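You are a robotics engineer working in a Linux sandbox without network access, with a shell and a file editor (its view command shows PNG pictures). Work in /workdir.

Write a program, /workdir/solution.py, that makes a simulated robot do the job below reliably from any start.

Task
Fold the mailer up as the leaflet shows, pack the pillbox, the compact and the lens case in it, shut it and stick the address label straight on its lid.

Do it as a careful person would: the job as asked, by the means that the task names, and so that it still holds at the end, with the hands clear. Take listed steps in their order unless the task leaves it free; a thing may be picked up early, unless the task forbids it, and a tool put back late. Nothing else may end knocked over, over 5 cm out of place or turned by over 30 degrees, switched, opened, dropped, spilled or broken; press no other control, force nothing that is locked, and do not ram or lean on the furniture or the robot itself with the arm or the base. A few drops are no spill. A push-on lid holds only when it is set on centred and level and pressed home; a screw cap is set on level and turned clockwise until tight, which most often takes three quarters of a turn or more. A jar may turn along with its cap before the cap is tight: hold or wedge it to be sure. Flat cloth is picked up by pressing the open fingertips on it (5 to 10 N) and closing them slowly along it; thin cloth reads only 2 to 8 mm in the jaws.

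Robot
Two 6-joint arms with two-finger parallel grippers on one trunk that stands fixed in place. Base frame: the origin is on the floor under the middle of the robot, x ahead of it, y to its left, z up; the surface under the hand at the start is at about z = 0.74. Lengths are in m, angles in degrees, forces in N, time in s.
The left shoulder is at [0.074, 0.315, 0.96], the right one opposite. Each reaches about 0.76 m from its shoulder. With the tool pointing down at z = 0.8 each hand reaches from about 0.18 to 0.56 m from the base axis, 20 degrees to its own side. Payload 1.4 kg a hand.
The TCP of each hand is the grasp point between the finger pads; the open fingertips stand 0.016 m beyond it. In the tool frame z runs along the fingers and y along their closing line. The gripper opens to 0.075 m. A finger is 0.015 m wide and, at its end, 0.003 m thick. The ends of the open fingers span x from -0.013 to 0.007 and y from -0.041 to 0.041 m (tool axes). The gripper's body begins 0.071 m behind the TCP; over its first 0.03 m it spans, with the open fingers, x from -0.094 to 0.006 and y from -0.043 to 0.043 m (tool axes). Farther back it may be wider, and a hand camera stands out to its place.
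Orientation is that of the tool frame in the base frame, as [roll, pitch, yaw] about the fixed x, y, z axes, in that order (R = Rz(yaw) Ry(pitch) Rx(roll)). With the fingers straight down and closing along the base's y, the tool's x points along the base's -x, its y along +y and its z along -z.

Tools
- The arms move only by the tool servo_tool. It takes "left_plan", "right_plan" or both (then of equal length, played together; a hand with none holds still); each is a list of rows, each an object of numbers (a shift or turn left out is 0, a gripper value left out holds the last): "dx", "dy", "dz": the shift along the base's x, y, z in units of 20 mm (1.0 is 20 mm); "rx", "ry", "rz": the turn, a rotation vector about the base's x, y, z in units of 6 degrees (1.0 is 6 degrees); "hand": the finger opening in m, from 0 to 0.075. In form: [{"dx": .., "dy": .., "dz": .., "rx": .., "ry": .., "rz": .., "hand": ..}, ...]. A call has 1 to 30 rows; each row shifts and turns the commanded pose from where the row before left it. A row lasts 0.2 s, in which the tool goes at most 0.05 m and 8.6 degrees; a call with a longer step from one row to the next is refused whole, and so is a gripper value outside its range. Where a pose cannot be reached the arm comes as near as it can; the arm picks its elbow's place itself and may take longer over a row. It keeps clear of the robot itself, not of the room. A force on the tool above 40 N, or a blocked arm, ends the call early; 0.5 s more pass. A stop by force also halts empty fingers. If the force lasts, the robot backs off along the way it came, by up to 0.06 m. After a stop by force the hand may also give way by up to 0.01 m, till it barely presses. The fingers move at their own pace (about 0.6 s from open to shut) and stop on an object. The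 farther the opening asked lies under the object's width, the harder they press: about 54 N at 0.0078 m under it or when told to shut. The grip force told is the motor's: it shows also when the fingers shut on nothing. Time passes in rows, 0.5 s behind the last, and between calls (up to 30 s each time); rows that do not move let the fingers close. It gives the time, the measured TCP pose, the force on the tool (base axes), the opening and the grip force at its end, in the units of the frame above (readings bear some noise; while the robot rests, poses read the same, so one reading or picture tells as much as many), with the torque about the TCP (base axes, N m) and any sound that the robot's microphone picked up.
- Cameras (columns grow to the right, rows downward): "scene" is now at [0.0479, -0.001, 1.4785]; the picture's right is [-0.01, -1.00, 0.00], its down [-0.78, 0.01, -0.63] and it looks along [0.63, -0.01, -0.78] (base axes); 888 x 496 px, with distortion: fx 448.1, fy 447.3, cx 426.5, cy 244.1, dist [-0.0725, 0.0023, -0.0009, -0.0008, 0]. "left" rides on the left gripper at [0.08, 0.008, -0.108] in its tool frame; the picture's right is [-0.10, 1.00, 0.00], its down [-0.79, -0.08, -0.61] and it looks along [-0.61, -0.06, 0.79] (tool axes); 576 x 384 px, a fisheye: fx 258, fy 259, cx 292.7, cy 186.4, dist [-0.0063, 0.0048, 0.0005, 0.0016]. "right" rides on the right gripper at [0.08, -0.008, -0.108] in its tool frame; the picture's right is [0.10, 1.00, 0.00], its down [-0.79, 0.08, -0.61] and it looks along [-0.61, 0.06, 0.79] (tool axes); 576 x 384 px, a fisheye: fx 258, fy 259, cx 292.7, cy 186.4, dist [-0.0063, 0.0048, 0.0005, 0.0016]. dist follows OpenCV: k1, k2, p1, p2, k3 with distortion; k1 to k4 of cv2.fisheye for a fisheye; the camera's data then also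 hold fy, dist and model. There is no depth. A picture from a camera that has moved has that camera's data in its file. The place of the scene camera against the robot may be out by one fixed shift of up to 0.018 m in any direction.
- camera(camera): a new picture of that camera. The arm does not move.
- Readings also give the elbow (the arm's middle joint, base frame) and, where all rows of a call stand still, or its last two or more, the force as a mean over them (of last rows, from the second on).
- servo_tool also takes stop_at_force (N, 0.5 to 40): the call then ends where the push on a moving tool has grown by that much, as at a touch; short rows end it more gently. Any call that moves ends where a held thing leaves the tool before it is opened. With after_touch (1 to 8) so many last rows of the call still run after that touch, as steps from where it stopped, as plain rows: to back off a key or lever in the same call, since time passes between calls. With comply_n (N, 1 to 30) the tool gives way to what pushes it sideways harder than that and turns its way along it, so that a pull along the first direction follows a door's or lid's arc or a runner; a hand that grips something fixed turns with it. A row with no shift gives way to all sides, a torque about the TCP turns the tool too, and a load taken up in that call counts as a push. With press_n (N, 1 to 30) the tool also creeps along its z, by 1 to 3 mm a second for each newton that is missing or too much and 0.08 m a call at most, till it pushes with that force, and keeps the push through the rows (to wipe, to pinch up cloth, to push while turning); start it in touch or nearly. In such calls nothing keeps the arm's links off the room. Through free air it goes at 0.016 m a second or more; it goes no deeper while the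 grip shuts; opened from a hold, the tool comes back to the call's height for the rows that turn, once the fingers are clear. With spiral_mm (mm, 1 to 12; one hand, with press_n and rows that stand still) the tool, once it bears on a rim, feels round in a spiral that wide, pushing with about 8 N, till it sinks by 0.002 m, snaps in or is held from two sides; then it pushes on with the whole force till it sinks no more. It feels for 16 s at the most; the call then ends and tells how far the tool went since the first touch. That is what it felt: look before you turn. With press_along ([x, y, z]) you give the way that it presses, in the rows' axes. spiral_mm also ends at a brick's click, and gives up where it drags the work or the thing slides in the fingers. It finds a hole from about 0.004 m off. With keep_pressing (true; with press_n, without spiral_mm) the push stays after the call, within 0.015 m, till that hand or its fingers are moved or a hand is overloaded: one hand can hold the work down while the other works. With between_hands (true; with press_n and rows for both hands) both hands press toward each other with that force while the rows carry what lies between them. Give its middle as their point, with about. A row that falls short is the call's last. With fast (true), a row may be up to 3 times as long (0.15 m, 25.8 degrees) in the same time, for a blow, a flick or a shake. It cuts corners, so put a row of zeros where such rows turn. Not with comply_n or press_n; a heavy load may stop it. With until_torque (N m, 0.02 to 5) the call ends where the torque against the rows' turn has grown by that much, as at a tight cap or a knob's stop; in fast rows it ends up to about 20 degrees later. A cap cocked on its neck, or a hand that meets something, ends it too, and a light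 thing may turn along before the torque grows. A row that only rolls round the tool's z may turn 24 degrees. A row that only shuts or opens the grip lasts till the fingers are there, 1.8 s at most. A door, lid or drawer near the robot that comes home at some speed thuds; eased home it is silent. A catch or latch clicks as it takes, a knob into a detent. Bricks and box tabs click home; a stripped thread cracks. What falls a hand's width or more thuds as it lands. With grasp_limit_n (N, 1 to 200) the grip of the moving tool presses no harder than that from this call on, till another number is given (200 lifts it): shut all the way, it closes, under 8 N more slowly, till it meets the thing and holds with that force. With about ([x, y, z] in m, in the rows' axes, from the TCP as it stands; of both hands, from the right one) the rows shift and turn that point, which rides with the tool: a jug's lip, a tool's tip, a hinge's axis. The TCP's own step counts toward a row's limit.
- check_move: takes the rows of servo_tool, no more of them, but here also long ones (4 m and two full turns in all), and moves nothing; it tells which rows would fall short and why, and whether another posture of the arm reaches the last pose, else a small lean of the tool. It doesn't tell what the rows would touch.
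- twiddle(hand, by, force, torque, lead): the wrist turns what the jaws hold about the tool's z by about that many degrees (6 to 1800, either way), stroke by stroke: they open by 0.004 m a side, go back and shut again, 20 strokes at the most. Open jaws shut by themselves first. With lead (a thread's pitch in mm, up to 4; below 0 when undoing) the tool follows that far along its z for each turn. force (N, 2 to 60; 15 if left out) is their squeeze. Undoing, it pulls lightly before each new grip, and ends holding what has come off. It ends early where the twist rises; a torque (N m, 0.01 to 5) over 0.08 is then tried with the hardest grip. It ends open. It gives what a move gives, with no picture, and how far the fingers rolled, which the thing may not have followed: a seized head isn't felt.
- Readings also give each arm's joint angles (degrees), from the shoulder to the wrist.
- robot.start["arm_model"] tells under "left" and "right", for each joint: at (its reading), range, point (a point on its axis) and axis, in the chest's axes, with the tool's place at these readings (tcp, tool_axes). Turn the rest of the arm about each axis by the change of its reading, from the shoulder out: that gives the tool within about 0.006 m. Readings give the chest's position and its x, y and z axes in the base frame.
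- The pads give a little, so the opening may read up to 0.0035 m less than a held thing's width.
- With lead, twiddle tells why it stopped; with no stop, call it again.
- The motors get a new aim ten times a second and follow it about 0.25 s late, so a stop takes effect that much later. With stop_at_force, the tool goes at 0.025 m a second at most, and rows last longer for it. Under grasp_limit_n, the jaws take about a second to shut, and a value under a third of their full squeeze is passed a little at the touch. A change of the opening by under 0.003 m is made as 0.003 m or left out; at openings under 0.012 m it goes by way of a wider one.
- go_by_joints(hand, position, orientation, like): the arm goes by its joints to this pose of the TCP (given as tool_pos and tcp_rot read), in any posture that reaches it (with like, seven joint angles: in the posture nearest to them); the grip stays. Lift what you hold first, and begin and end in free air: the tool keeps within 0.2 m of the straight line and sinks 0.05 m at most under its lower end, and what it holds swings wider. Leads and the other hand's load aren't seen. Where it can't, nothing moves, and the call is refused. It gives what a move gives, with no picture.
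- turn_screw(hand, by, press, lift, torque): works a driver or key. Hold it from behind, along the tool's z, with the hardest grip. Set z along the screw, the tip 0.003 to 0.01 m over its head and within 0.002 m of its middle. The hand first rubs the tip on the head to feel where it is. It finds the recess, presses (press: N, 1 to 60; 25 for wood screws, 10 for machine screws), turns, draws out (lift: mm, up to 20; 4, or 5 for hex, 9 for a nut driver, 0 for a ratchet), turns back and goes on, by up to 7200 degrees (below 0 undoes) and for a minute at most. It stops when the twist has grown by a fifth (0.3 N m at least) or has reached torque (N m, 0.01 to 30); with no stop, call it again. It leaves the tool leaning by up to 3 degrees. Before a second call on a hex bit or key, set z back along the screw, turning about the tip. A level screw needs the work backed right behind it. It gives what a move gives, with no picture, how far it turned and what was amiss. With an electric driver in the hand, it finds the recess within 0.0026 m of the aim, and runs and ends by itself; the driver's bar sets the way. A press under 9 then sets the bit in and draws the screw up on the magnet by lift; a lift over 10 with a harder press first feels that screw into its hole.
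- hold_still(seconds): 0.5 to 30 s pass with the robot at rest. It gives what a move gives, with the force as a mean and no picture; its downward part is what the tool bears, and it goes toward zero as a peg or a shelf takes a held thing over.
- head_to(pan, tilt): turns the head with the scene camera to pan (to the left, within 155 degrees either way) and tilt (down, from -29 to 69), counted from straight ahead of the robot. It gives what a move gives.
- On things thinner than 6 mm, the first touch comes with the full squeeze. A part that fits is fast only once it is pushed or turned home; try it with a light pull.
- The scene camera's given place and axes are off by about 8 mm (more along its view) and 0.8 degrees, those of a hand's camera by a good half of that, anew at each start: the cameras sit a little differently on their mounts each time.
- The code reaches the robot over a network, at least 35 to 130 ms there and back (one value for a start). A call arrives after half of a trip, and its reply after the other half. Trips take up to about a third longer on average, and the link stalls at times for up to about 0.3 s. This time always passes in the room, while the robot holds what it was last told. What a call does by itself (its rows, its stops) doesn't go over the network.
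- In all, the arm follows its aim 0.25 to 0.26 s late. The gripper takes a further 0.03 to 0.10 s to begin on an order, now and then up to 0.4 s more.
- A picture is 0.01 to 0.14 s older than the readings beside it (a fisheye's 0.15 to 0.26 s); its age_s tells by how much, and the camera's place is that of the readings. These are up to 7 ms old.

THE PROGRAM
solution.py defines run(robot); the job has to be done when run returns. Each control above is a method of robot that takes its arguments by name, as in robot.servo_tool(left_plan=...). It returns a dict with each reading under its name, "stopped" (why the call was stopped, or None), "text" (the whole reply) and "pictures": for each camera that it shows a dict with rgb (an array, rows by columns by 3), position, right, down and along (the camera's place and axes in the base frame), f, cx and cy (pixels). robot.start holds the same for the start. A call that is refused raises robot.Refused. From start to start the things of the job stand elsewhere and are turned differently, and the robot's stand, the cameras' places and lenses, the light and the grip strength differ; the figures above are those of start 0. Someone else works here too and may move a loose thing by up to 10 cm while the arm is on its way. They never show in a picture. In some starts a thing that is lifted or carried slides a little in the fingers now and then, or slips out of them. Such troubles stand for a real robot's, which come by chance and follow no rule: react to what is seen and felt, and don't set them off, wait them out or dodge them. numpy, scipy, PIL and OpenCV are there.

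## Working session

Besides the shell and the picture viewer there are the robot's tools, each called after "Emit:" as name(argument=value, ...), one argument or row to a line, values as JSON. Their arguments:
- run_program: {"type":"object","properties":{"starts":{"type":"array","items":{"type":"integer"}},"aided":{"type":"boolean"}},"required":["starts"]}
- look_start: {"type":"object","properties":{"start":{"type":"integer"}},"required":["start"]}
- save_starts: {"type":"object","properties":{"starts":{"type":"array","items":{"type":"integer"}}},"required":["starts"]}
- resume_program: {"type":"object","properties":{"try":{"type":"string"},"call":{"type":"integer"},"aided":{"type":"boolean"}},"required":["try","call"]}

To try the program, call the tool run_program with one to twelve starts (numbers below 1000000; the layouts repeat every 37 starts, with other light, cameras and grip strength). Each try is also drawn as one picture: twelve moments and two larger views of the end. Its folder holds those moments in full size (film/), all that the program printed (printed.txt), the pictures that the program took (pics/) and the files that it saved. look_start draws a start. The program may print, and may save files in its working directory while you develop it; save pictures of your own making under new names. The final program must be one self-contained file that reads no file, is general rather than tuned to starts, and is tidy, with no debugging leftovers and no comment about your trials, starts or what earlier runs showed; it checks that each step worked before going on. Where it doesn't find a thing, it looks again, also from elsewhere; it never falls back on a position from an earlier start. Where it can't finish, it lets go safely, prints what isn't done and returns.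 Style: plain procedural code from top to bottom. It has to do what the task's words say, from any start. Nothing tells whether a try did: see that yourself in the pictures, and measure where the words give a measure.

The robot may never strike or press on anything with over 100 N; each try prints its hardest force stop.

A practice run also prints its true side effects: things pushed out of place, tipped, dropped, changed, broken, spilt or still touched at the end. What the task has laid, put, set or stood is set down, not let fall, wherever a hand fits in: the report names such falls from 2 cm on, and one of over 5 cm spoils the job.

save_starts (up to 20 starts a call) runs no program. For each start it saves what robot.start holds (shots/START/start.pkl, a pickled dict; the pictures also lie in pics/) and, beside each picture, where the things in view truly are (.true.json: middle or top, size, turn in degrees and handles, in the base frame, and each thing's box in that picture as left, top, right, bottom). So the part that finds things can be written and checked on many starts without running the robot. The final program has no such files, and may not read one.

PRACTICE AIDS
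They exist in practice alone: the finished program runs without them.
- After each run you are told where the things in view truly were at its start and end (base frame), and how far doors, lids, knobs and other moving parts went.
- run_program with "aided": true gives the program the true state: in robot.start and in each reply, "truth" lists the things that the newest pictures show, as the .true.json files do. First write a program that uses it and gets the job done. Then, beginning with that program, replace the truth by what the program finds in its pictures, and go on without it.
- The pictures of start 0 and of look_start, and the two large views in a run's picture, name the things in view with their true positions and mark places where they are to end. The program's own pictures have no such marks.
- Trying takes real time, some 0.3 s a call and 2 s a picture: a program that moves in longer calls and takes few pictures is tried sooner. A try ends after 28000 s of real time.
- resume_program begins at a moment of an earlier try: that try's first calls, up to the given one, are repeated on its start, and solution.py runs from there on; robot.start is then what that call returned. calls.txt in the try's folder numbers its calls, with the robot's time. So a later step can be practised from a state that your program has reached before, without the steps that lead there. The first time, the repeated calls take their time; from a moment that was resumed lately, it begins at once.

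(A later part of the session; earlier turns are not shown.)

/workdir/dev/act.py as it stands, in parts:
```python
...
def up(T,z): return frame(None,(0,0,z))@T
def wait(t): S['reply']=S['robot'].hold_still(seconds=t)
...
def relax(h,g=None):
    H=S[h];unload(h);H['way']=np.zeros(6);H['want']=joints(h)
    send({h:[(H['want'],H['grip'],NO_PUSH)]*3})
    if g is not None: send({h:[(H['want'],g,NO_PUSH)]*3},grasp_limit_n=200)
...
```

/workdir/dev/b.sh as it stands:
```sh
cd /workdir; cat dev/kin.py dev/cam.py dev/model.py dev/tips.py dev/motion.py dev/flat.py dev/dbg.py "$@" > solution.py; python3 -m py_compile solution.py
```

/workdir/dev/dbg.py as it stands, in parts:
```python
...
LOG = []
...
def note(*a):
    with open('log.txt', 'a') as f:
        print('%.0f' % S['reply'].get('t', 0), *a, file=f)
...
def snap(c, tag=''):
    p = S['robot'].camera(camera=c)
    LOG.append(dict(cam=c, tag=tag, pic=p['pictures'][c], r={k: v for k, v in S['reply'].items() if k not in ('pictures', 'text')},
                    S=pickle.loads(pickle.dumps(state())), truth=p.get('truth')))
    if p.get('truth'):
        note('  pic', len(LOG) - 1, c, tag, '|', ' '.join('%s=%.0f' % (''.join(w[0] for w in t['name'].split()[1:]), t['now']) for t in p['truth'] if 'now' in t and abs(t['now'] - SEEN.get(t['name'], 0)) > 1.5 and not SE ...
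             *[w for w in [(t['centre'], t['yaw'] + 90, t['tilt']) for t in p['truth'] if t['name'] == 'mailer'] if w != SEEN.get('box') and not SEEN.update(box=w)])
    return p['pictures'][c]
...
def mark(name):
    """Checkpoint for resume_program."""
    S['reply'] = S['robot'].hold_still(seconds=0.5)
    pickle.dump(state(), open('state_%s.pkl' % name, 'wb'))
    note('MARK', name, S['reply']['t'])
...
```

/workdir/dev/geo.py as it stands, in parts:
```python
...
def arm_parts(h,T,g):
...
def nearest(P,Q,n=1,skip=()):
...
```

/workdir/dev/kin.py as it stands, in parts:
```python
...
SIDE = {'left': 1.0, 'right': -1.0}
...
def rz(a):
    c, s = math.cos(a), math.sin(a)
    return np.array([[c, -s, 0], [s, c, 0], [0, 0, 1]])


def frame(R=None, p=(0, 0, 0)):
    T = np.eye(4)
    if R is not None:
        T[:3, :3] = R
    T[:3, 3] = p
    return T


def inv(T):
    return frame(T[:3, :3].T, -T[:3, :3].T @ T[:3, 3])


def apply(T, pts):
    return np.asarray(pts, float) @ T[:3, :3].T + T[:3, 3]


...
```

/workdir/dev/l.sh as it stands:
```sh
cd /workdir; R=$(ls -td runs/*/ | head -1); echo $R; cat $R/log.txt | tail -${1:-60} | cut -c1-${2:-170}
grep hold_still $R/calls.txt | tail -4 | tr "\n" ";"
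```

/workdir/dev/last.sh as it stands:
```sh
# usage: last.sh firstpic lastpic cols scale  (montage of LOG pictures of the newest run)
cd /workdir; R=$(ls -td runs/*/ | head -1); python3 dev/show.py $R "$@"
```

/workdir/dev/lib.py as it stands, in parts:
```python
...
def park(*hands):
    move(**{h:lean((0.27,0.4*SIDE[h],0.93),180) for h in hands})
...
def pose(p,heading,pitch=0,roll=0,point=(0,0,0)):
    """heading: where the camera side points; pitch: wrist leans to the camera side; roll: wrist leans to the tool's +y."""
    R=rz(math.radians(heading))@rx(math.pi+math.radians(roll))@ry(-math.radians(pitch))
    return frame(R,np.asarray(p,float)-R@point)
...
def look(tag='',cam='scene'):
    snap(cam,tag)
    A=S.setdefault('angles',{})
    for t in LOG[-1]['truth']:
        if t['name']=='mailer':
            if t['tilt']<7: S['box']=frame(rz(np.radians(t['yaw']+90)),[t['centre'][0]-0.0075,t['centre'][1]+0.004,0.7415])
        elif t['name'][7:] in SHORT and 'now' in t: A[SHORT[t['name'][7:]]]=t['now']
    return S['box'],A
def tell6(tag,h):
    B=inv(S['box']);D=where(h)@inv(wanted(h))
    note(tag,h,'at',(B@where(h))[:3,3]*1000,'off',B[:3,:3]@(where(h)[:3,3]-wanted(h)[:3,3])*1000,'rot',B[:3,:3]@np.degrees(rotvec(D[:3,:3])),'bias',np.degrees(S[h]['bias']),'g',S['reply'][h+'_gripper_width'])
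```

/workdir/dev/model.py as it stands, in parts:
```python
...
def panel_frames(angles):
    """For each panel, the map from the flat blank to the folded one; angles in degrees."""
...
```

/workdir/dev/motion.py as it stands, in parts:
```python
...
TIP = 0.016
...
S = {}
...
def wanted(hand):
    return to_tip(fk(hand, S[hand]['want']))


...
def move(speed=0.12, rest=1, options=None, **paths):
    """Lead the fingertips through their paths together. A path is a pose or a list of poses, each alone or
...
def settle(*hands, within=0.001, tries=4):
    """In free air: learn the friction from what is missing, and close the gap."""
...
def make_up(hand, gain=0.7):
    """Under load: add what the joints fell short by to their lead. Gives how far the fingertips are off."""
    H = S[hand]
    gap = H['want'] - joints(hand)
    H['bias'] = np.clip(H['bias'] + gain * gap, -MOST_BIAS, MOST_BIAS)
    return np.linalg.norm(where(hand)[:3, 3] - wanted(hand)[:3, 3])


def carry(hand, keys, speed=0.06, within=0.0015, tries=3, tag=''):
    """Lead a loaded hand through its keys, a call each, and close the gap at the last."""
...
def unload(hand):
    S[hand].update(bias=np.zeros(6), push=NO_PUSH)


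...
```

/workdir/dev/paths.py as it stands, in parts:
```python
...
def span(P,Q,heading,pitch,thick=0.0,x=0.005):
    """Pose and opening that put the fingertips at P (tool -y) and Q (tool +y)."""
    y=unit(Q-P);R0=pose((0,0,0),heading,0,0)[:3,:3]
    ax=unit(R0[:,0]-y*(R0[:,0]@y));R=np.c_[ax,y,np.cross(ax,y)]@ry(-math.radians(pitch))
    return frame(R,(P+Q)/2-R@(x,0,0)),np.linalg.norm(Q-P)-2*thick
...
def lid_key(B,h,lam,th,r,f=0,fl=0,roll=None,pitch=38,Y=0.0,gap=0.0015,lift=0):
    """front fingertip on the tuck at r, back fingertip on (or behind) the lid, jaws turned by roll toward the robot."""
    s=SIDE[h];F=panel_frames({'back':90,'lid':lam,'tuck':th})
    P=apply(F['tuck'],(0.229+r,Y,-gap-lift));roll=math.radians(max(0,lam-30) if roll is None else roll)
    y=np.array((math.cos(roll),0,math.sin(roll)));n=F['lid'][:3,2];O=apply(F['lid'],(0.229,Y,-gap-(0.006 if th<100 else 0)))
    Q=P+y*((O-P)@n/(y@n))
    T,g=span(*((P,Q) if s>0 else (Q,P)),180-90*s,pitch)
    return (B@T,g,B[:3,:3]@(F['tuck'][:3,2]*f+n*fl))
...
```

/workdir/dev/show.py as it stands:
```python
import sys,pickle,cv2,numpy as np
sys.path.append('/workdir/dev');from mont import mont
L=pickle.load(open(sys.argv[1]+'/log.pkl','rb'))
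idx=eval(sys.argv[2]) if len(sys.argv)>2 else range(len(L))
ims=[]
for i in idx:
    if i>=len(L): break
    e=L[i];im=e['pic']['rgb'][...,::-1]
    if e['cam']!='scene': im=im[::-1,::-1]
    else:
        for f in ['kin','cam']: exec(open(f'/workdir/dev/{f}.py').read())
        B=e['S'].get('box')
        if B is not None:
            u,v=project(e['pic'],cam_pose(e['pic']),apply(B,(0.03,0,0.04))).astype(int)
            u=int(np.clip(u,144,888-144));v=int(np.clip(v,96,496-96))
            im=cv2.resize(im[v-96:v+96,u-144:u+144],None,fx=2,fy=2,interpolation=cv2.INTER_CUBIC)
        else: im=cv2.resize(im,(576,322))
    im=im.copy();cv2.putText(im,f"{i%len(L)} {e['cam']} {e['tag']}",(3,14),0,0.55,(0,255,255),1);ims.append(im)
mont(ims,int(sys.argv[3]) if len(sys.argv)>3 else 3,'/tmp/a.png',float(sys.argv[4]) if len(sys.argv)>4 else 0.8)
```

View /tmp/a.png

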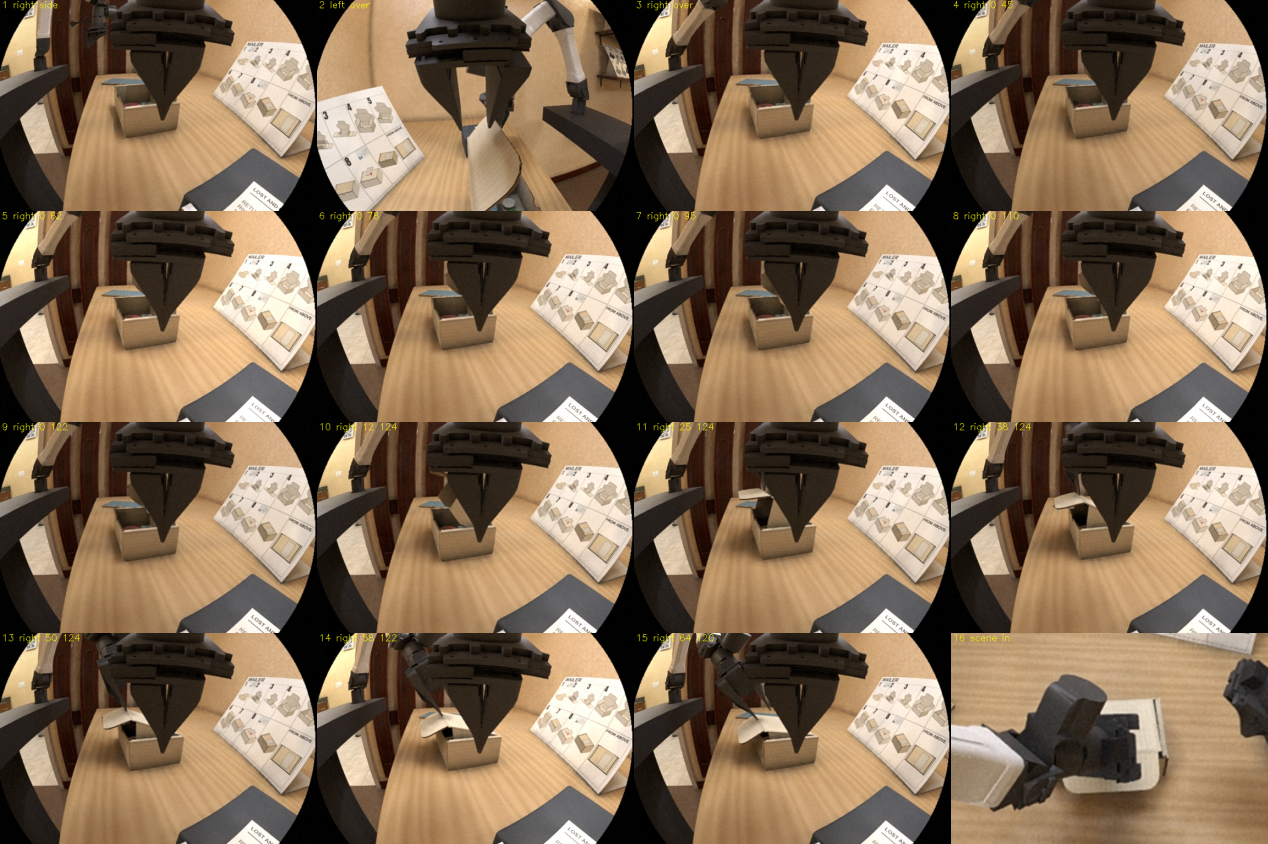

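```bash
cd /workdir; cat >> dev/paths.py <<'EOF'
def tuck_key(B,h,th,lam=0,g=None,f=0,Y=0.03,pitch=40,deep=0.03,m=0):
    s=SIDE[h];F=panel_frames({'back':90,'lid':lam,'tuck':th})['tuck'];F0=panel_frames({'back':90})['tuck']
    T=F@inv(F0)@pose((0.0565,s*Y,0.2315-deep),180-90*s,pitch,0,(0.002,0,0))
    P=np.array((5*m,0,-f));M=np.cross(apply(F,(0.229,s*Y,0))-apply(T,(0,0,-TIP)),P)-(0,m,0)
    return (B@T,g,np.r_[B[:3,:3]@P,B[:3,:3]@M])
EOF
cat > /tmp/g1.py <<'EOF'
exec(open('/workdir/dev/geo.py').read())
exec(open('/workdir/dev/act.py').read());exec(open('/workdir/dev/paths.py').read())
B=frame(None,(0.42,0,0.7415))
for th in (0,40,78):
  H,q,m=arm_parts('left',tuck_key(B,'left',th)[0],0.02)
  for Y in (-0.015,-0.03):
    k=lid_key(B,'right',0,78,0.048,Y=Y);P,q,m=arm_parts('right',k[0],k[1]);print(th,Y,round(np.degrees(m)),k[1],nearest(P,H,2))
for lam,th in ((0,95),(0,122),(25,124),(50,124),(64,120)):
    k=lid_key(B,'right',lam,th,0.036,Y=-0.02);P,q,m=arm_parts('right',k[0],k[1]);print(lam,th,np.degrees(q),round(np.degrees(m)),k[1])
EOF
python3 /tmp/g1.py
cat > dev/exp42.py <<'EOF'
FROM='062_start0/state_winged'
def work():
    B=S['box'];h='right';o='left';Y=-0.022
    for th,m in ((12,0.15),(28,0.17),(45,0.14),(62,0.12),(78,0.12)):
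        move(left=tuck_key(B,o,th,f=6,m=m),speed=0.06);tell6('twist %d'%th,o);make_up(o,0.5)
    carry(o,[],tag='tw');look('twist')
    k=lid_key(B,h,0,78,0.047,lift=0.012,Y=Y)
    move(right=[(frame(None,(-0.03,-0.12,0.02))@k[0],k[1]),(frame(None,(0,-0.02,0.015))@k[0]),k],speed=0.15);settle(h,tries=2);snap(h,'over')
    move(right=lid_key(B,h,0,80,0.047,2,Y=Y),speed=0.03,rest=2);tell6('on',h);snap(h,'on')
    mark('handed')
    relax(o,0.025);T=wanted(o);snap(h,'opened')
    move(left=[T@frame(None,(0,0,-0.06))],speed=0.08);snap(h,'left')
    move(left=[B@pose((-0.1,0.17,0.13),130,50,0)],speed=0.15)
    for lam,th,r,f,fl in ((0,95,0.044,3,0),(0,110,0.04,3.3,0),(0,122,0.038,3.5,1),(12,124,0.038,3.5,3),(25,124,0.038,3.5,3),(38,124,0.038,3.5,3),(50,124,0.038,3.5,3),(58,122,0.036,3.5,3),(64,120,0.032,3.5,3)):
        move(right=lid_key(B,h,lam,th,r,f,fl,Y=Y),speed=0.05);tell6('lid %d %d'%(lam,th),h);make_up(h,0.4);snap(o,'%d %d'%(lam,th))
    look('in')
    mark('entered')
EOF
sh dev/b.sh dev/lib.py dev/act.py dev/paths.py dev/exp42.py
```

```text
0 -0.015 34 0.054139217298996026 [(0.0, 'rail', 'f-3'), (0.0, 'rail', 'f-4')]
0 -0.03 33 0.054139217298996026 [(14.9, 'rail', 'f+4'), (15.0, 'f-4', 'f+3')]
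40 -0.015 34 0.054139217298996026 [(0.0, 'f+3', 'f+3'), (0.0, 'f+3', 'f+4')]
40 -0.03 33 0.054139217298996026 [(10.2, 'f+3', 'f+3'), (10.3, 'f+3', 'f+4')]
78 -0.015 34 0.054139217298996026 [(37.1, 'f+0', 'f+0'), (37.7, 'f+0', 'f+1')]
78 -0.03 33 0.054139217298996026 [(51.8, 'f+0', 'f+0'), (52.6, 'f+0', 'f+1')]
0 95 [ 27.2  36.1  71.6  52.7 -33.2 -56.9] 35 0.043493742745424294
0 122 [ 27.2  36.4  74.9  49.1 -33.2 -56.9] 39 0.03282461035798114
25 124 [ 29.3  30.4  89.7  39.  -32.5 -54.6] 49 0.03551127158734888
50 124 [ 35.9  17.6 121.1   3.3 -19.9 -54.1] 54 0.03716304605678587
64 120 [ 40.9  16.8 136.6 -21.8 -10.2 -56.5] 38 0.03859807621135333
```

Emit:
resume_program(
  try="062_start0",
  call=593,
  aided=true,
)

```text
start 0: the program crashed; ended at 939 s after 5 calls; force stops 0; side effects: lp box flap is still touched; picture: runs/064_start0/film.png
truly, at the start (base frame, m): mailer middle [0.463, 0.016, 0.741], turned -89.0 degrees; pillbox middle [0.403, 0.433, 0.759], turned 62.0 degrees; mailer inside top [0.467, 0.016, 0.743], turned -89.0 degrees; compact middle [0.474, 0.395, 0.758], turned 62.0 degrees; lens case middle [0.544, 0.357, 0.758], turned 62.0 degrees; address label middle [0.436, -0.342, 0.815], turned -82.0 degrees; label feeder middle [0.474, -0.336, 0.777], turned -82.0 degrees; mailer right inner wall middle [0.466, -0.173, 0.741], turned to 0.0 degrees (shut 90.0, open 0.0); mailer right wall top middle [0.465, -0.139, 0.741], turned to 0.0 degrees (shut 90.0, open 0.0); mailer right front ear middle [0.378, -0.095, 0.741], turned to -0.0 degrees (shut 90.0, open 0.0); lost property board middle [0.478, 0.392, 0.745], turned 62.0 degrees; mailer right outer wall middle [0.465, -0.104, 0.741], turned to -0.0 degrees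 (shut 90.0, open 0.0)
truly, at the end (base frame, m): mailer middle [0.428, -0.004, 0.743], turned -88.0 degrees; pillbox middle [0.453, -0.007, 0.753], turned -93.0 degrees; mailer inside top [0.432, -0.004, 0.744], turned -88.0 degrees; compact middle [0.411, 0.024, 0.753], turned 63.0 degrees; lens case middle [0.408, -0.035, 0.753], turned -92.0 degrees; address label middle [0.436, -0.342, 0.815], turned -81.0 degrees; mailer tuck flap middle [0.455, -0.003, 0.92], turned to 76.7 degrees (shut 90.0, open 0.0); mailer left lid wing middle [0.458, 0.075, 0.859], turned to 88.4 degrees (shut 90.0, open 0.0); mailer lid middle [0.484, -0.002, 0.859], turned to 3.5 degrees (shut 90.0, open 0.0); mailer left wall top middle [0.426, 0.081, 0.806], turned to 88.1 degrees (shut 90.0, open 0.0); mailer right lid wing middle [0.464, -0.081, 0.859], turned to 86.9 degrees (shut 90.0, open 0.0); mailer left inner wall middle [0.426, 0.077, 0.775], turned to 91.3 degrees (shut 90.0, open 0.0); mailer left outer wall middle [0.425, 0.085, 0.775], turned to 89.6 degrees (shut 90.0, open 0.0); mailer back wall middle [0.485, -0.002, 0.773], turned to 89.8 degrees (shut 90.0, open 0.0); mailer front wall middle [0.372, -0.006, 0.775], turned to 89.5 degrees (shut 90.0, open 0.0); mailer right wall top middle [0.432, -0.089, 0.806], turned to 92.1 degrees (shut 90.0, open 0.0)
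truly, parts that move: mailer right inner wall turns from 90 (shut) to 0 (open) degrees: 0 at the start, 0 to 87.2 on the way, 87.2 at the end; mailer right wall top turns from 90 (shut) to 0 (open) degrees: 0 at the start, 0 to 92.2 on the way, 92.1 at the end; mailer right front ear turns from 90 (shut) to 0 (open) degrees: -0 at the start, -0 to -0 on the way, -0 at the end; mailer right outer wall turns from 90 (shut) to 0 (open) degrees: -0 at the start, -0 to 89.6 on the way, 89.6 at the end; mailer left lid wing turns from 90 (shut) to 0 (open) degrees: -1.2 at the start, -1.2 to 168.8 on the way, 88.4 at the end; mailer left wall top turns from 90 (shut) to 0 (open) degrees: 88.1 at the start, 88.1 to 88.1 on the way, 88.1 at the end; mailer right lid wing turns from 90 (shut) to 0 (open) degrees: -1.4 at the start, -1.4 to 167.2 on the way, 86.9 at the end; mailer left outer wall turns from 90 (shut) to 0 (open) degrees: 89.6 at the start, 89.6 to 89.6 on the way, 89.6 at the end
Traceback (most recent call last):
  File "solution.py", line 602, in run
    try: work()
         ~~~~^^
  File "solution.py", line 844, in work
    carry(o,[],tag='tw');look('twist')
    ~~~~~^^^^^^^^^^^^^^^
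  File "solution.py", line 467, in carry
    if miss < within:
       ^^^^
UnboundLocalError: cannot access local variable 'miss' where it is not associated with a value
```

```bash
cd /workdir; sh dev/l.sh 80 200 | sed 's/bias.*g / g /' | grep -v '| *$'; sh dev/last.sh "(1,2,3,4,5,6,7,9,11,12,13,14)" 4 0.55
```

```text
runs/064_start0/
931 twist 12 left at [ 43.3  29.8 203.5] off [-6.9  1.3  1.4] rot [ 0.5  1.2 -0.1]  g 0.002
933 twist 28 left at [ 32.3  30.9 199.4] off [-10.    2.4   0.2] rot [ 0.4  1.5 -0.1]  g 0.002
935 twist 45 left at [ 27.7  30.4 193.5] off [-7.4  1.9 -0.4] rot [ 0.2  0.9 -0.1]  g 0.002
937 twist 62 left at [ 30.   29.1 186.2] off [ 0.3  0.6 -0.5] rot [-0.2 -0.3  0.1]  g 0.002
939 twist 78 left at [ 23.   29.9 177.2] off [-3.9  1.5 -1.6] rot [-0.3  0.3  0.3]  g 0.002
444 715.4 s hold_still;465 744.1 s hold_still;531 848.8 s hold_still;593 929.6 s hold_still;Traceback (most recent call last):
  File "/workdir/dev/show.py", line 19, in <module>
    mont(ims,int(sys.argv[3]) if len(sys.argv)>3 else 3,'/tmp/a.png',float(sys.argv[4]) if len(sys.argv)>4 else 0.8)
    ~~~~^^^^^^^^^^^^^^^^^^^^^^^^^^^^^^^^^^^^^^^^^^^^^^^^^^^^^^^^^^^^^^^^^^^^^^^^^^^^^^^^^^^^^^^^^^^^^^^^^^^^^^^^^^^^
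  File "/workdir/dev/mont.py", line 4, in mont
    H=max(i.shape[0] for i in ims);W=max(i.shape[1] for i in ims)
ValueError: max() iterable argument is empty
```

View /tmp/a.png

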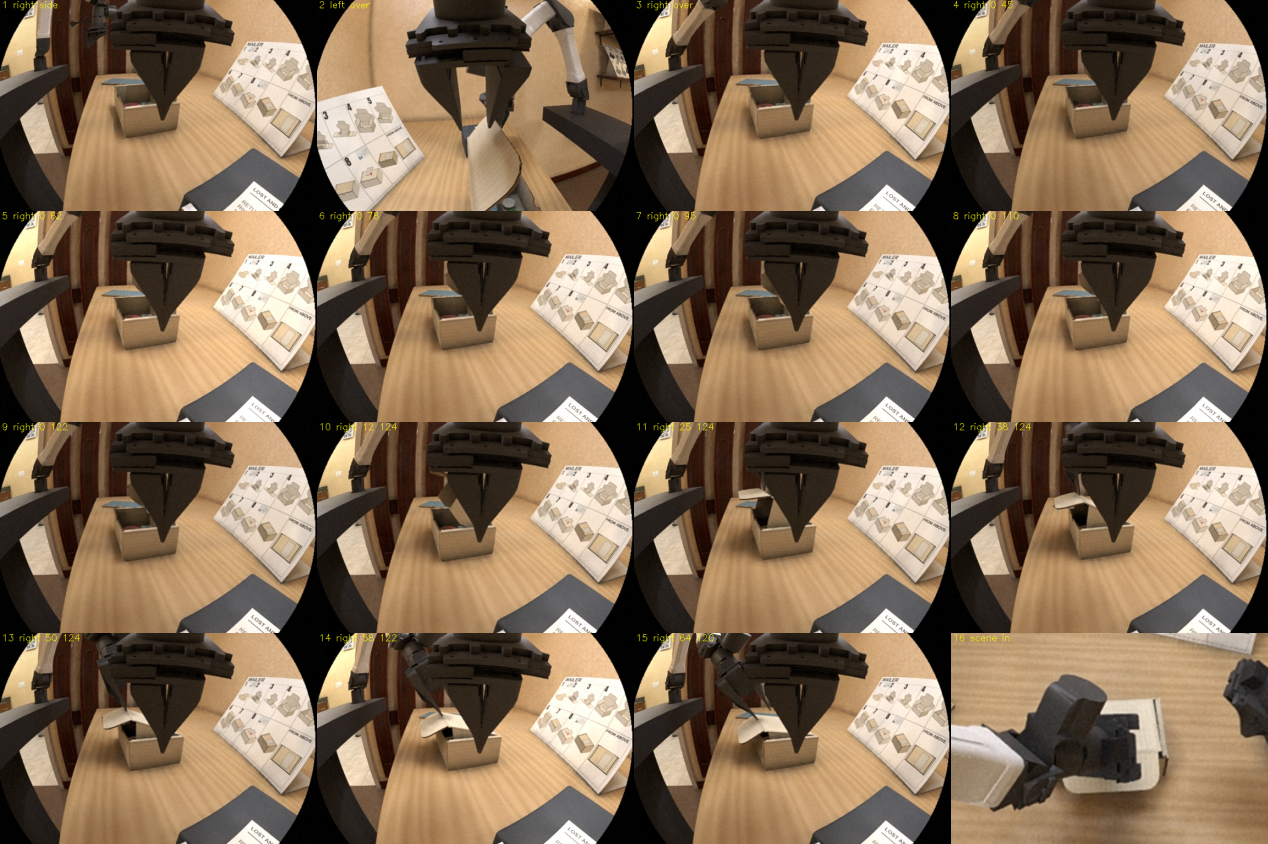

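```bash
cd /workdir; sed -i 's/^cd \/workdir; R=/rm -f \/tmp\/a.png; cd \/workdir; R=/' dev/last.sh; sed -i "s/carry(o,\[\],tag='tw');//; s/Y=-0.022/Y=-0.018/" dev/exp42.py; sed -i 's/P=np.array((5\*m,0,-f))/P=np.array((3*m,0,-f))/' dev/paths.py; sh dev/b.sh dev/lib.py dev/act.py dev/paths.py dev/exp42.py
```

```text
(no output)
```

Emit:
resume_program(
  try="062_start0",
  call=593,
  aided=true,
)

```text
start 0: the program ran to its end; ended at 978 s after 43 calls; force stops 0; side effects: lp box lid is still touched; lp box flap is still touched; picture: runs/065_start0/film.png
truly, at the start (base frame, m): mailer middle [0.463, 0.016, 0.741], turned -89.0 degrees; pillbox middle [0.403, 0.433, 0.759], turned 62.0 degrees; mailer inside top [0.467, 0.016, 0.743], turned -89.0 degrees; compact middle [0.474, 0.395, 0.758], turned 62.0 degrees; lens case middle [0.544, 0.357, 0.758], turned 62.0 degrees; address label middle [0.436, -0.342, 0.815], turned -82.0 degrees; label feeder middle [0.474, -0.336, 0.777], turned -82.0 degrees; mailer right inner wall middle [0.466, -0.173, 0.741], turned to 0.0 degrees (shut 90.0, open 0.0); mailer right wall top middle [0.465, -0.139, 0.741], turned to 0.0 degrees (shut 90.0, open 0.0); mailer right front ear middle [0.378, -0.095, 0.741], turned to -0.0 degrees (shut 90.0, open 0.0); lost property board middle [0.478, 0.392, 0.745], turned 62.0 degrees; mailer right outer wall middle [0.465, -0.104, 0.741], turned to -0.0 degrees (shut 90.0, open 0.0)
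truly, at the end (base frame, m): mailer middle [0.421, -0.003, 0.742], turned -89.0 degrees; pillbox middle [0.446, -0.006, 0.752], turned -94.0 degrees; compact middle [0.403, 0.026, 0.752], turned 62.0 degrees; address label middle [0.436, -0.342, 0.815], turned -81.0 degrees; mailer tuck flap middle [0.394, -0.004, 0.843], turned to 138.0 degrees (shut 90.0, open 0.0); mailer lid middle [0.432, -0.003, 0.838], turned to 51.7 degrees (shut 90.0, open 0.0); mailer right lid wing middle [0.419, -0.081, 0.819], turned to 88.2 degrees (shut 90.0, open 0.0); mailer right wall top middle [0.422, -0.088, 0.804], turned to 92.1 degrees (shut 90.0, open 0.0); mailer front wall middle [0.364, -0.004, 0.773], turned to 89.5 degrees (shut 90.0, open 0.0); mailer right inner wall middle [0.422, -0.084, 0.773], turned to 87.3 degrees (shut 90.0, open 0.0); mailer right outer wall middle [0.423, -0.092, 0.773], turned to 89.6 degrees (shut 90.0, open 0.0); mailer left lid wing middle [0.416, 0.074, 0.819], turned to 88.3 degrees (shut 90.0, open 0.0); mailer back wall middle [0.476, -0.002, 0.773], turned to 91.2 degrees (shut 90.0, open 0.0); mailer left wall top middle [0.419, 0.082, 0.805], turned to 88.0 degrees (shut 90.0, open 0.0); mailer left inner wall middle [0.419, 0.078, 0.774], turned to 91.3 degrees (shut 90.0, open 0.0); mailer left front ear middle [0.387, 0.081, 0.772], turned to 89.5 degrees (shut 90.0, open 0.0)
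truly, parts that move: mailer right inner wall turns from 90 (shut) to 0 (open) degrees: 0 at the start, 0 to 87.3 on the way, 87.3 at the end; mailer right wall top turns from 90 (shut) to 0 (open) degrees: 0 at the start, 0 to 92.1 on the way, 92.1 at the end; mailer right front ear turns from 90 (shut) to 0 (open) degrees: -0 at the start, -0 to 89.5 on the way, 89.5 at the end; mailer right outer wall turns from 90 (shut) to 0 (open) degrees: -0 at the start, -0 to 89.6 on the way, 89.6 at the end; mailer tuck flap turns from 90 (shut) to 0 (open) degrees: 2.1 at the start, 2.1 to 138.1 on the way, 138 at the end; mailer lid turns from 90 (shut) to 0 (open) degrees: -1.3 at the start, -1.3 to 51.7 on the way, 51.7 at the end; mailer left lid wing turns from 90 (shut) to 0 (open) degrees: 88.4 at the start, 88.3 to 88.4 on the way, 88.3 at the end; mailer right lid wing turns from 90 (shut) to 0 (open) degrees: 86.9 at the start, 86.9 to 88.2 on the way, 88.2 at the end
```

```bash
cd /workdir; sh dev/l.sh 80 200 | sed 's/bias.*g / g /' | grep -v '| *$'; sh dev/last.sh "(1,2,3,4,5,6,7,9,11,12,13,14)" 4 0.55
```

```text
runs/065_start0/
931 twist 12 left at [ 42.2  29.9 203.4] off [-8.   1.4  1.2] rot [ 0.5  1.5 -0.4]  g 0.002
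933 twist 28 left at [ 31.   31.1 199.3] off [-11.3   2.6   0.1] rot [ 0.3  1.9 -0. ]  g 0.002
935 twist 45 left at [ 28.4  30.3 193.6] off [-6.7  1.8 -0.3] rot [ 0.2  1.1 -0.1]  g 0.002
937 twist 62 left at [ 28.  29. 186.] off [-1.7  0.5 -0.8] rot [-0.2 -0.6  0.3]  g 0.002
939 twist 78 left at [ 22.4  29.5 177.2] off [-4.4  1.  -1.6] rot [-0.2  0.5  0.2]  g 0.002
939   pic 0 scene twist | tf=77 llw=88 l=4 lwt=88 rlw=87 liw=91 low=90 bw=90 fw=90 rwt=92 ([0.428, -0.004, 0.743], 2.0, 1)
946   pic 1 right over | lbe=90 lfe=90 ([0.428, -0.004, 0.742], 2.0, 0)
948 on right at [ 34.6 -16.8 186.6] off [-2.9 -2.4  1.4] rot [-0.6  0.4 -0.2]  g 0.054
948   pic 2 right on |  ([0.428, -0.004, 0.741], 2.0, 0)
949 MARK handed 949.1
954   pic 4 right left | riw=87
959 lid 0 95 right at [ 32.  -18.3 164.3] off [-6.5 -3.9 -8.9] rot [-1.1  2.3 -0.4]  g 0.051
959   pic 5 left 0 95 | tf=101 row=90
960 lid 0 110 right at [ 36.9 -18.2 159.2] off [-1.5 -3.8 -4.1] rot [-0.8  1.2 -0.5]  g 0.0393
960   pic 6 left 0 110 | tf=114 ([0.429, -0.004, 0.741], 2.0, 0)
961 lid 0 122 right at [ 43.1 -16.2 158.6] off [ 2.1 -1.9  1.8] rot [-0.3 -0.5 -0.1]  g 0.0345
961   pic 7 left 0 122 | tf=120 ([0.429, -0.004, 0.742], 2.0, 1)
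962 lid 12 124 right at [ 25.3 -17.9 146.9] off [ 1.5 -3.3 -0. ] rot [-0.5 -0.4 -0.4]  g 0.0348
962   pic 8 left 12 124 | tf=127 l=8 ([0.427, -0.005, 0.741], 2.0, 0)
964 lid 25 124 right at [ 19.3 -16.9 143.5] off [11. -2. 10.] rot [ 0.4 -2.7 -0.7]  g 0.0385
964   pic 9 left 25 124 | l=10 ([0.425, -0.004, 0.741], 2.0, 0)
966 lid 38 124 right at [  6.4 -15.8 132. ] off [11.3 -0.7 12.6] rot [ 0.8 -2.4 -0.5]  g 0.039
966   pic 10 left 38 124 | tf=129 l=20
968 lid 50 124 right at [ -8.3 -15.1 114.1] off [7.1 0.3 8.8] rot [ 0.7 -2.2 -0.2]  g 0.039
968   pic 11 left 50 124 | tf=132 l=35
970 SAID stopped in row 4 (right hand): the held thing left the tool; the commanded pose is now the measured one
972 lid 58 122 right at [-14.6 -14.4 104.6] off [7.8 1.1 7.9] rot [ 0.7 -2.4 -0.1]  g 0.0367
972   pic 12 left 58 122 | tf=135 l=44 ([0.424, -0.004, 0.742], 2.0, 0)
974 SAID stopped in row 4 (right hand): the held thing left the tool; the commanded pose is now the measured one
976 lid 64 120 right at [-23.  -12.9  97.7] off [5.3 2.7 6.5] rot [ 0.8 -1.6 -0. ]  g 0.033
976   pic 13 left 64 120 | tf=138 l=52 ([0.421, -0.003, 0.742], 1.0, 0)
978 MARK entered 977.5
531 848.8 s hold_still;593 929.6 s hold_still;606 949.1 s hold_still;636 977.5 s hold_still;
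```

View /tmp/a.png

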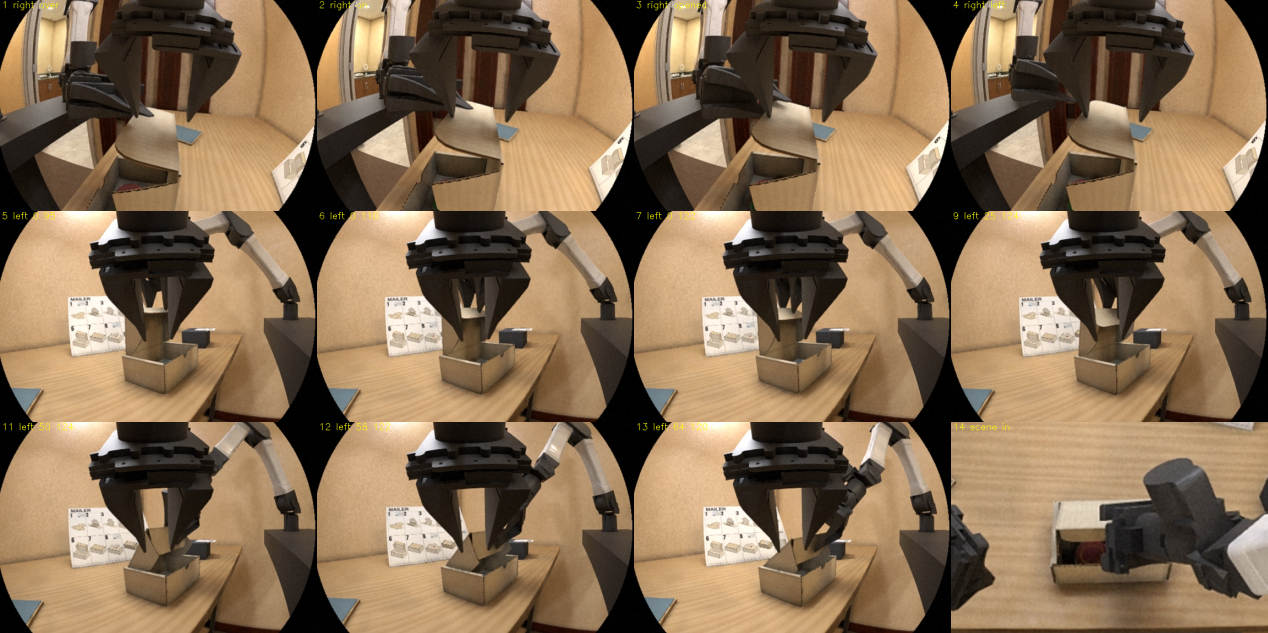

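```bash
cd /workdir; cat >> dev/paths.py <<'EOF'
def top_key(B,h,lam,roll,g,r=0.03,f=2.5,Y=0.0,pitch=38,sink=0):
    """back fingertip on the lid, r from its front edge."""
    s=SIDE[h];F=panel_frames({'back':90,'lid':lam})['lid']
    Q=apply(F,(0.229-r,Y,-0.0015+sink));a=math.radians(roll);P=Q-g*np.array((math.cos(a),0,math.sin(a)))
    T,g=span(*((P,Q) if s>0 else (Q,P)),180-90*s,pitch)
    return (B@T,g,B[:3,:3]@(0,0,-f))
EOF
cat > dev/exp43.py <<'EOF'
FROM='065_start0/state_handed'
def work():
    B=S['box'];h='right';o='left';Y=-0.018
    relax(o,0.025);T=wanted(o)
    move(left=[T@frame(None,(0,0,-0.06)),B@pose((-0.12,0.13,0.17),150,40,0)],speed=0.12)
    for lam,th,r,F in ((0,95,0.044,(0,0,-2.5)),(0,110,0.04,(0.5,0,-3.3)),(2,120,0.036,(-0.5,0,-4)),(14,122,0.034,(-1.8,0,-6)),(27,122,0.034,(-1,0,-6)),(40,122,0.034,(0,0,-5)),(52,122,0.034,(0,0,-4)),(62,122,0.032,(0,0,-3.5)),(69,122,0.030,(0,0,-3.5))):
        k=lid_key(B,h,lam,th,r,Y=Y,roll=max(0,lam-35))
        move(right=(k[0],0.034 if lam>5 else k[1],B[:3,:3]@F),speed=0.05);tell6('lid %d %d'%(lam,th),h);make_up(h,0.4);snap(o,'%d %d'%(lam,th))
    for lam,roll,g,f in ((70,20,0.036,3),(72,6,0.042,3),(80,0,0.055,3),(90,0,0.06,4),(90,0,0.06,10),(90,0,0.06,20)):
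        move(right=top_key(B,h,lam,roll,g,0.028,f,Y),speed=0.05,rest=2);tell6('top %d %d'%(lam,f),h);snap(o,'%d %d'%(lam,f))
        if lam<90: make_up(h,0.3)
    unload(h);move(right=up(wanted(h),0.08),speed=0.05);park('left','right');look('shut');wait(10);look('later')
    mark('shut')
EOF
sh dev/b.sh dev/lib.py dev/act.py dev/paths.py dev/exp43.py
```

```text
(no output)
```

Emit:
resume_program(
  try="065_start0",
  call=606,
  aided=true,
)

```text
start 0: the program ran to its end; ended at 1000 s after 39 calls; force stops 0; side effects: none; picture: runs/066_start0/film.png
truly, at the start (base frame, m): mailer middle [0.463, 0.016, 0.741], turned -89.0 degrees; pillbox middle [0.403, 0.433, 0.759], turned 62.0 degrees; mailer inside top [0.467, 0.016, 0.743], turned -89.0 degrees; compact middle [0.474, 0.395, 0.758], turned 62.0 degrees; lens case middle [0.544, 0.357, 0.758], turned 62.0 degrees; address label middle [0.436, -0.342, 0.815], turned -82.0 degrees; label feeder middle [0.474, -0.336, 0.777], turned -82.0 degrees; mailer right inner wall middle [0.466, -0.173, 0.741], turned to 0.0 degrees (shut 90.0, open 0.0); mailer right wall top middle [0.465, -0.139, 0.741], turned to 0.0 degrees (shut 90.0, open 0.0); mailer right front ear middle [0.378, -0.095, 0.741], turned to -0.0 degrees (shut 90.0, open 0.0); lost property board middle [0.478, 0.392, 0.745], turned 62.0 degrees; mailer right outer wall middle [0.465, -0.104, 0.741], turned to -0.0 degrees (shut 90.0, open 0.0)
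truly, at the end (base frame, m): address label middle [0.436, -0.342, 0.815], turned -81.0 degrees; label feeder middle [0.474, -0.336, 0.777], turned -81.0 degrees; lost property board middle [0.478, 0.392, 0.745], turned 62.0 degrees; mailer right wall top middle [0.417, -0.089, 0.804], turned to 92.1 degrees (shut 90.0, open 0.0); mailer left wall top middle [0.417, 0.082, 0.805], turned to 88.0 degrees (shut 90.0, open 0.0); mailer right outer wall middle [0.417, -0.092, 0.773], turned to 89.6 degrees (shut 90.0, open 0.0); mailer left outer wall middle [0.417, 0.085, 0.773], turned to 89.6 degrees (shut 90.0, open 0.0); mailer right inner wall middle [0.417, -0.085, 0.773], turned to 87.3 degrees (shut 90.0, open 0.0); mailer right lid wing middle [0.418, -0.081, 0.78], turned to 89.0 degrees (shut 90.0, open 0.0); mailer left inner wall middle [0.417, 0.078, 0.774], turned to 91.3 degrees (shut 90.0, open 0.0); mailer left lid wing middle [0.418, 0.074, 0.78], turned to 89.0 degrees (shut 90.0, open 0.0); mailer tuck flap middle [0.363, -0.003, 0.775], turned to 89.8 degrees (shut 90.0, open 0.0); mailer front wall middle [0.36, -0.003, 0.773], turned to 89.3 degrees (shut 90.0, open 0.0); mailer lid middle [0.418, -0.004, 0.804], turned to 89.8 degrees (shut 90.0, open 0.0)
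truly, parts that move: mailer right inner wall turns from 90 (shut) to 0 (open) degrees: 0 at the start, 0 to 87.3 on the way, 87.3 at the end; mailer right wall top turns from 90 (shut) to 0 (open) degrees: 0 at the start, 0 to 92.1 on the way, 92.1 at the end; mailer right front ear turns from 90 (shut) to 0 (open) degrees: -0 at the start, -0 to 89.5 on the way, 89.5 at the end; mailer right outer wall turns from 90 (shut) to 0 (open) degrees: -0 at the start, -0 to 89.6 on the way, 89.6 at the end; mailer tuck flap turns from 90 (shut) to 0 (open) degrees: 2.1 at the start, 2.1 to 135.3 on the way, 89.8 at the end; mailer lid turns from 90 (shut) to 0 (open) degrees: -1.3 at the start, -1.3 to 91.4 on the way, 89.8 at the end; mailer left lid wing turns from 90 (shut) to 0 (open) degrees: 88.4 at the start, 88.3 to 89.1 on the way, 89 at the end; mailer right lid wing turns from 90 (shut) to 0 (open) degrees: 86.9 at the start, 86.9 to 89 on the way, 89 at the end
```

```bash
cd /workdir; sh dev/l.sh 80 200 | sed 's/bias.*g / g /' | grep -v '| *$'; sh dev/last.sh "(6,7,8,9,10,11,14,16)" 4 0.55
```

```text
runs/066_start0/
957 lid 0 95 right at [ 31.8 -17.7 173.9] off [-6.5 -3.6  0.6] rot [-0.7  1.5 -0.5]  g 0.051
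957   pic 0 left 0 95 | tf=90 l=3 rlw=87 llw=88 rwt=92 bw=90 riw=87 lwt=88 row=90 fw=90 ([0.428, -0.004, 0.741], 2.0, 0)
959 lid 0 110 right at [ 34.  -18.5 156.1] off [-4.2 -4.5 -7.2] rot [-1.   1.9 -0.7]  g 0.0393
959   pic 1 left 0 110 | tf=116 l=6
960 lid 2 120 right at [ 34.2 -17.1 150.1] off [-3.9 -3.1 -7.6] rot [-0.9  1.5 -0.6]  g 0.0333
960   pic 2 left 2 120 | tf=127
961 lid 14 122 right at [ 16.2 -19.5 141.8] off [-5.1 -5.4 -7.1] rot [-1.1  1.1 -0. ]  g 0.0335
961   pic 3 left 14 122 | tf=130 l=12 ([0.422, -0.006, 0.741], 1.0, 0)
963 lid 27 122 right at [ 12.3 -19.3 139.6] off [ 6.8 -5.2  4.4] rot [-0.5 -1.2 -0.4]  g 0.0335
963   pic 4 left 27 122 | l=14
964 lid 40 122 right at [  1.3 -18.  127.7] off [ 8.4 -3.9  8. ] rot [-0.2 -1.9 -0.8]  g 0.0335
964   pic 5 left 40 122 | tf=134 l=25
966 lid 52 122 right at [-12.6 -13.5 113.4] off [4.9 0.6 8.2] rot [ 0.4 -1.4 -0.1]  g 0.0338
966   pic 6 left 52 122 | l=39 ([0.421, -0.002, 0.741], 1.0, 0)
968 lid 62 122 right at [-23.9 -12.5  98.6] off [1.  1.5 5.3] rot [ 0.5 -0.7  0.3]  g 0.0338
968   pic 7 left 62 122 | l=53
969 lid 69 122 right at [-34.2 -11.3  75.1] off [-5.   2.7 -9.4] rot [-0.2  1.   1. ]  g 0.0338
969   pic 8 left 69 122 | tf=130 l=74 rlw=89 ([0.422, -0.001, 0.741], 1.0, 0)
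972 top 70 3 right at [-35.   -9.1  87.9] off [ 2.5  5.  -1.1] rot [ 0.8 -0.6  0.4]  g 0.035
972   pic 9 left 70 3 | tf=120 l=67 ([0.423, 0.002, 0.741], 1.0, 0)
974 top 72 3 right at [-36.9  -9.   90.9] off [4.9 5.1 0.4] rot [ 1.1 -1.2  0.3]  g 0.0415
974   pic 10 left 72 3 | tf=104
975 top 80 3 right at [-44.1  -9.5  81.9] off [6.9 4.5 0.2] rot [ 0.7 -1.4  0.2]  g 0.0548
975   pic 11 left 80 3 | tf=101 l=76 ([0.422, 0.002, 0.741], 1.0, 0)
977 top 90 4 right at [-52.5 -12.6  66.6] off [ 2.5  1.4 -1. ] rot [ 0.5 -0.4  0.2]  g 0.061
977   pic 12 left 90 4 | l=90 tf=90 ([0.418, -0.002, 0.741], 0.0, 0)
979 top 90 10 right at [-53.2 -13.6  63.9] off [ 1.8  0.4 -3.7] rot [ 0.1 -0.3  0.2]  g 0.0607
980 top 90 20 right at [-57.  -15.6  60.3] off [-2.  -1.6 -7.2] rot [-0.5  0.3  0.2]  g 0.0607
988   pic 15 scene shut | low=90 liw=91 ([0.417, -0.004, 0.741], 0.0, 0)
1000 MARK shut 999.5
593 929.6 s hold_still;606 949.1 s hold_still;643 998.3 s hold_still;645 999.5 s hold_still;
```

View /tmp/a.png

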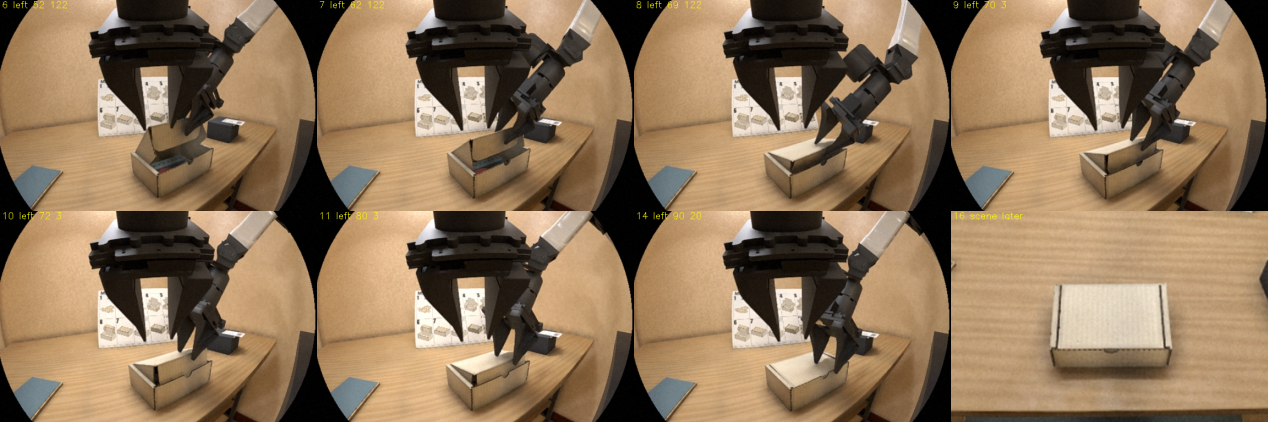

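```bash
cd /workdir; python3 - <<'EOF'
import json,pickle,numpy as np
t=json.load(open('shots/0/pics/000_scene.true.json'))
t=t if isinstance(t,list) else t.get('things',t)
for x in t:
    if 'label' in x['name'] or 'inside' in x['name']: print(x)
L=pickle.load(open('dev/lay.pkl','rb'))
for s in range(37):
    d=L[s];a=d['address label'];c=np.array(a['centre']);o=np.radians(a['yaw']+270);e=c[:2]+0.045*np.array([np.cos(o),np.sin(o)])
    v=e-(0.06,-0.3);print(s,np.round(e,3),'dir %.0f'%(np.degrees(o)%360),'r %.2f'%np.hypot(*v),'rel %.0f'%((np.degrees(o)-np.degrees(np.arctan2(-v[1],-v[0]))+180)%360-180),end=' | ' if s%2==0 else '\n')
EOF
cat > dev/exp44.py <<'EOF'
FROM='066_start0/state_shut'
def work():
    B,A=look();h='right'
    t=[t for t in LOG[-1]['truth'] if t['name']=='address label'][0]
    L=frame(rz(np.radians(t['yaw']+90)),np.array(t['centre'])+(-0.0075,0.004,0))
    for p,hd,pi,ro in (((-0.04,0,0.06),180,10,0),((-0.07,0,0.02),180,20,0),((-0.07,0.0,-0.03),180,35,0),((-0.07,0.05,-0.03),240,30,0),((-0.07,-0.05,-0.03),125,20,0)):
        try: move(right=[up(L@pose(p,hd,pi,ro),0.03),L@pose(p,hd,pi,ro)],rest=2);snap(h,'label')
        except Failed as e: note(e)
    park(h)
EOF
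sh dev/b.sh dev/lib.py dev/act.py dev/paths.py dev/exp44.py
```

```text
{'name': 'mailer inside', 'top': [0.467, 0.016, 0.743], 'size': [0.132, 0.086], 'yaw': -89.0}
{'name': 'address label', 'centre': [0.436, -0.342, 0.815], 'size': [0.06, 0.09, 0.0], 'yaw': -82.0, 'tilt': 0, 'foot_top_z': [0.814, 0.816], 'box': [593, 279, 647, 328]}
{'name': 'label feeder', 'centre': [0.474, -0.336, 0.777], 'size': [0.12, 0.118, 0.075], 'yaw': -82.0, 'tilt': 0, 'foot_top_z': [0.74, 0.815], 'box': [559, 255, 652, 334]}
0 [ 0.391 -0.348] dir 188 r 0.33 rel 16 | 1 [ 0.421 -0.492] dir 178 r 0.41 rel 26
2 [ 0.433 -0.374] dir 195 r 0.38 rel 26 | 3 [ 0.388 -0.316] dir 155 r 0.33 rel -22
4 [ 0.427 -0.484] dir 162 r 0.41 rel 9 | 5 [ 0.331 -0.464] dir 188 r 0.32 rel 39
6 [ 0.501 -0.259] dir 147 r 0.44 rel -38 | 7 [ 0.424 -0.399] dir 155 r 0.38 rel -10
8 [ 0.491 -0.295] dir 168 r 0.43 rel -13 | 9 [ 0.35  -0.481] dir 188 r 0.34 rel 40
10 [ 0.378 -0.515] dir 172 r 0.38 rel 26 | 11 [ 0.502 -0.369] dir 192 r 0.45 rel 21
12 [ 0.426 -0.373] dir 177 r 0.37 rel 8 | 13 [ 0.458 -0.289] dir 181 r 0.40 rel -1
14 [ 0.358 -0.322] dir 173 r 0.30 rel -3 | 15 [ 0.418 -0.36 ] dir 149 r 0.36 rel -22
16 [ 0.344 -0.417] dir 153 r 0.31 rel -5 | 17 [ 0.453 -0.408] dir 203 r 0.41 rel 38
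18 [ 0.43  -0.375] dir 183 r 0.38 rel 15 | 19 [ 0.325 -0.493] dir 202 r 0.33 rel 58
20 [ 0.342 -0.476] dir 161 r 0.33 rel 13 | 21 [ 0.297 -0.444] dir 187 r 0.28 rel 38
22 [ 0.299 -0.35 ] dir 170 r 0.24 rel 2 | 23 [ 0.304 -0.383] dir 194 r 0.26 rel 33
24 [ 0.294 -0.505] dir 197 r 0.31 rel 58 | 25 [ 0.369 -0.459] dir 189 r 0.35 rel 36
26 [ 0.444 -0.293] dir 170 r 0.38 rel -11 | 27 [ 0.519 -0.316] dir 151 r 0.46 rel -27
28 [ 0.318 -0.386] dir 209 r 0.27 rel 47 | 29 [ 0.358 -0.316] dir 161 r 0.30 rel -16
30 [ 0.384 -0.353] dir 180 r 0.33 rel 9 | 31 [ 0.385 -0.305] dir 162 r 0.33 rel -17
32 [ 0.395 -0.448] dir 172 r 0.37 rel 16 | 33 [ 0.403 -0.282] dir 142 r 0.34 rel -41
34 [ 0.406 -0.373] dir 147 r 0.35 rel -21 | 35 [ 0.406 -0.377] dir 194 r 0.35 rel 27
36 [ 0.389 -0.388] dir 158 r 0.34 rel -7 | 
```

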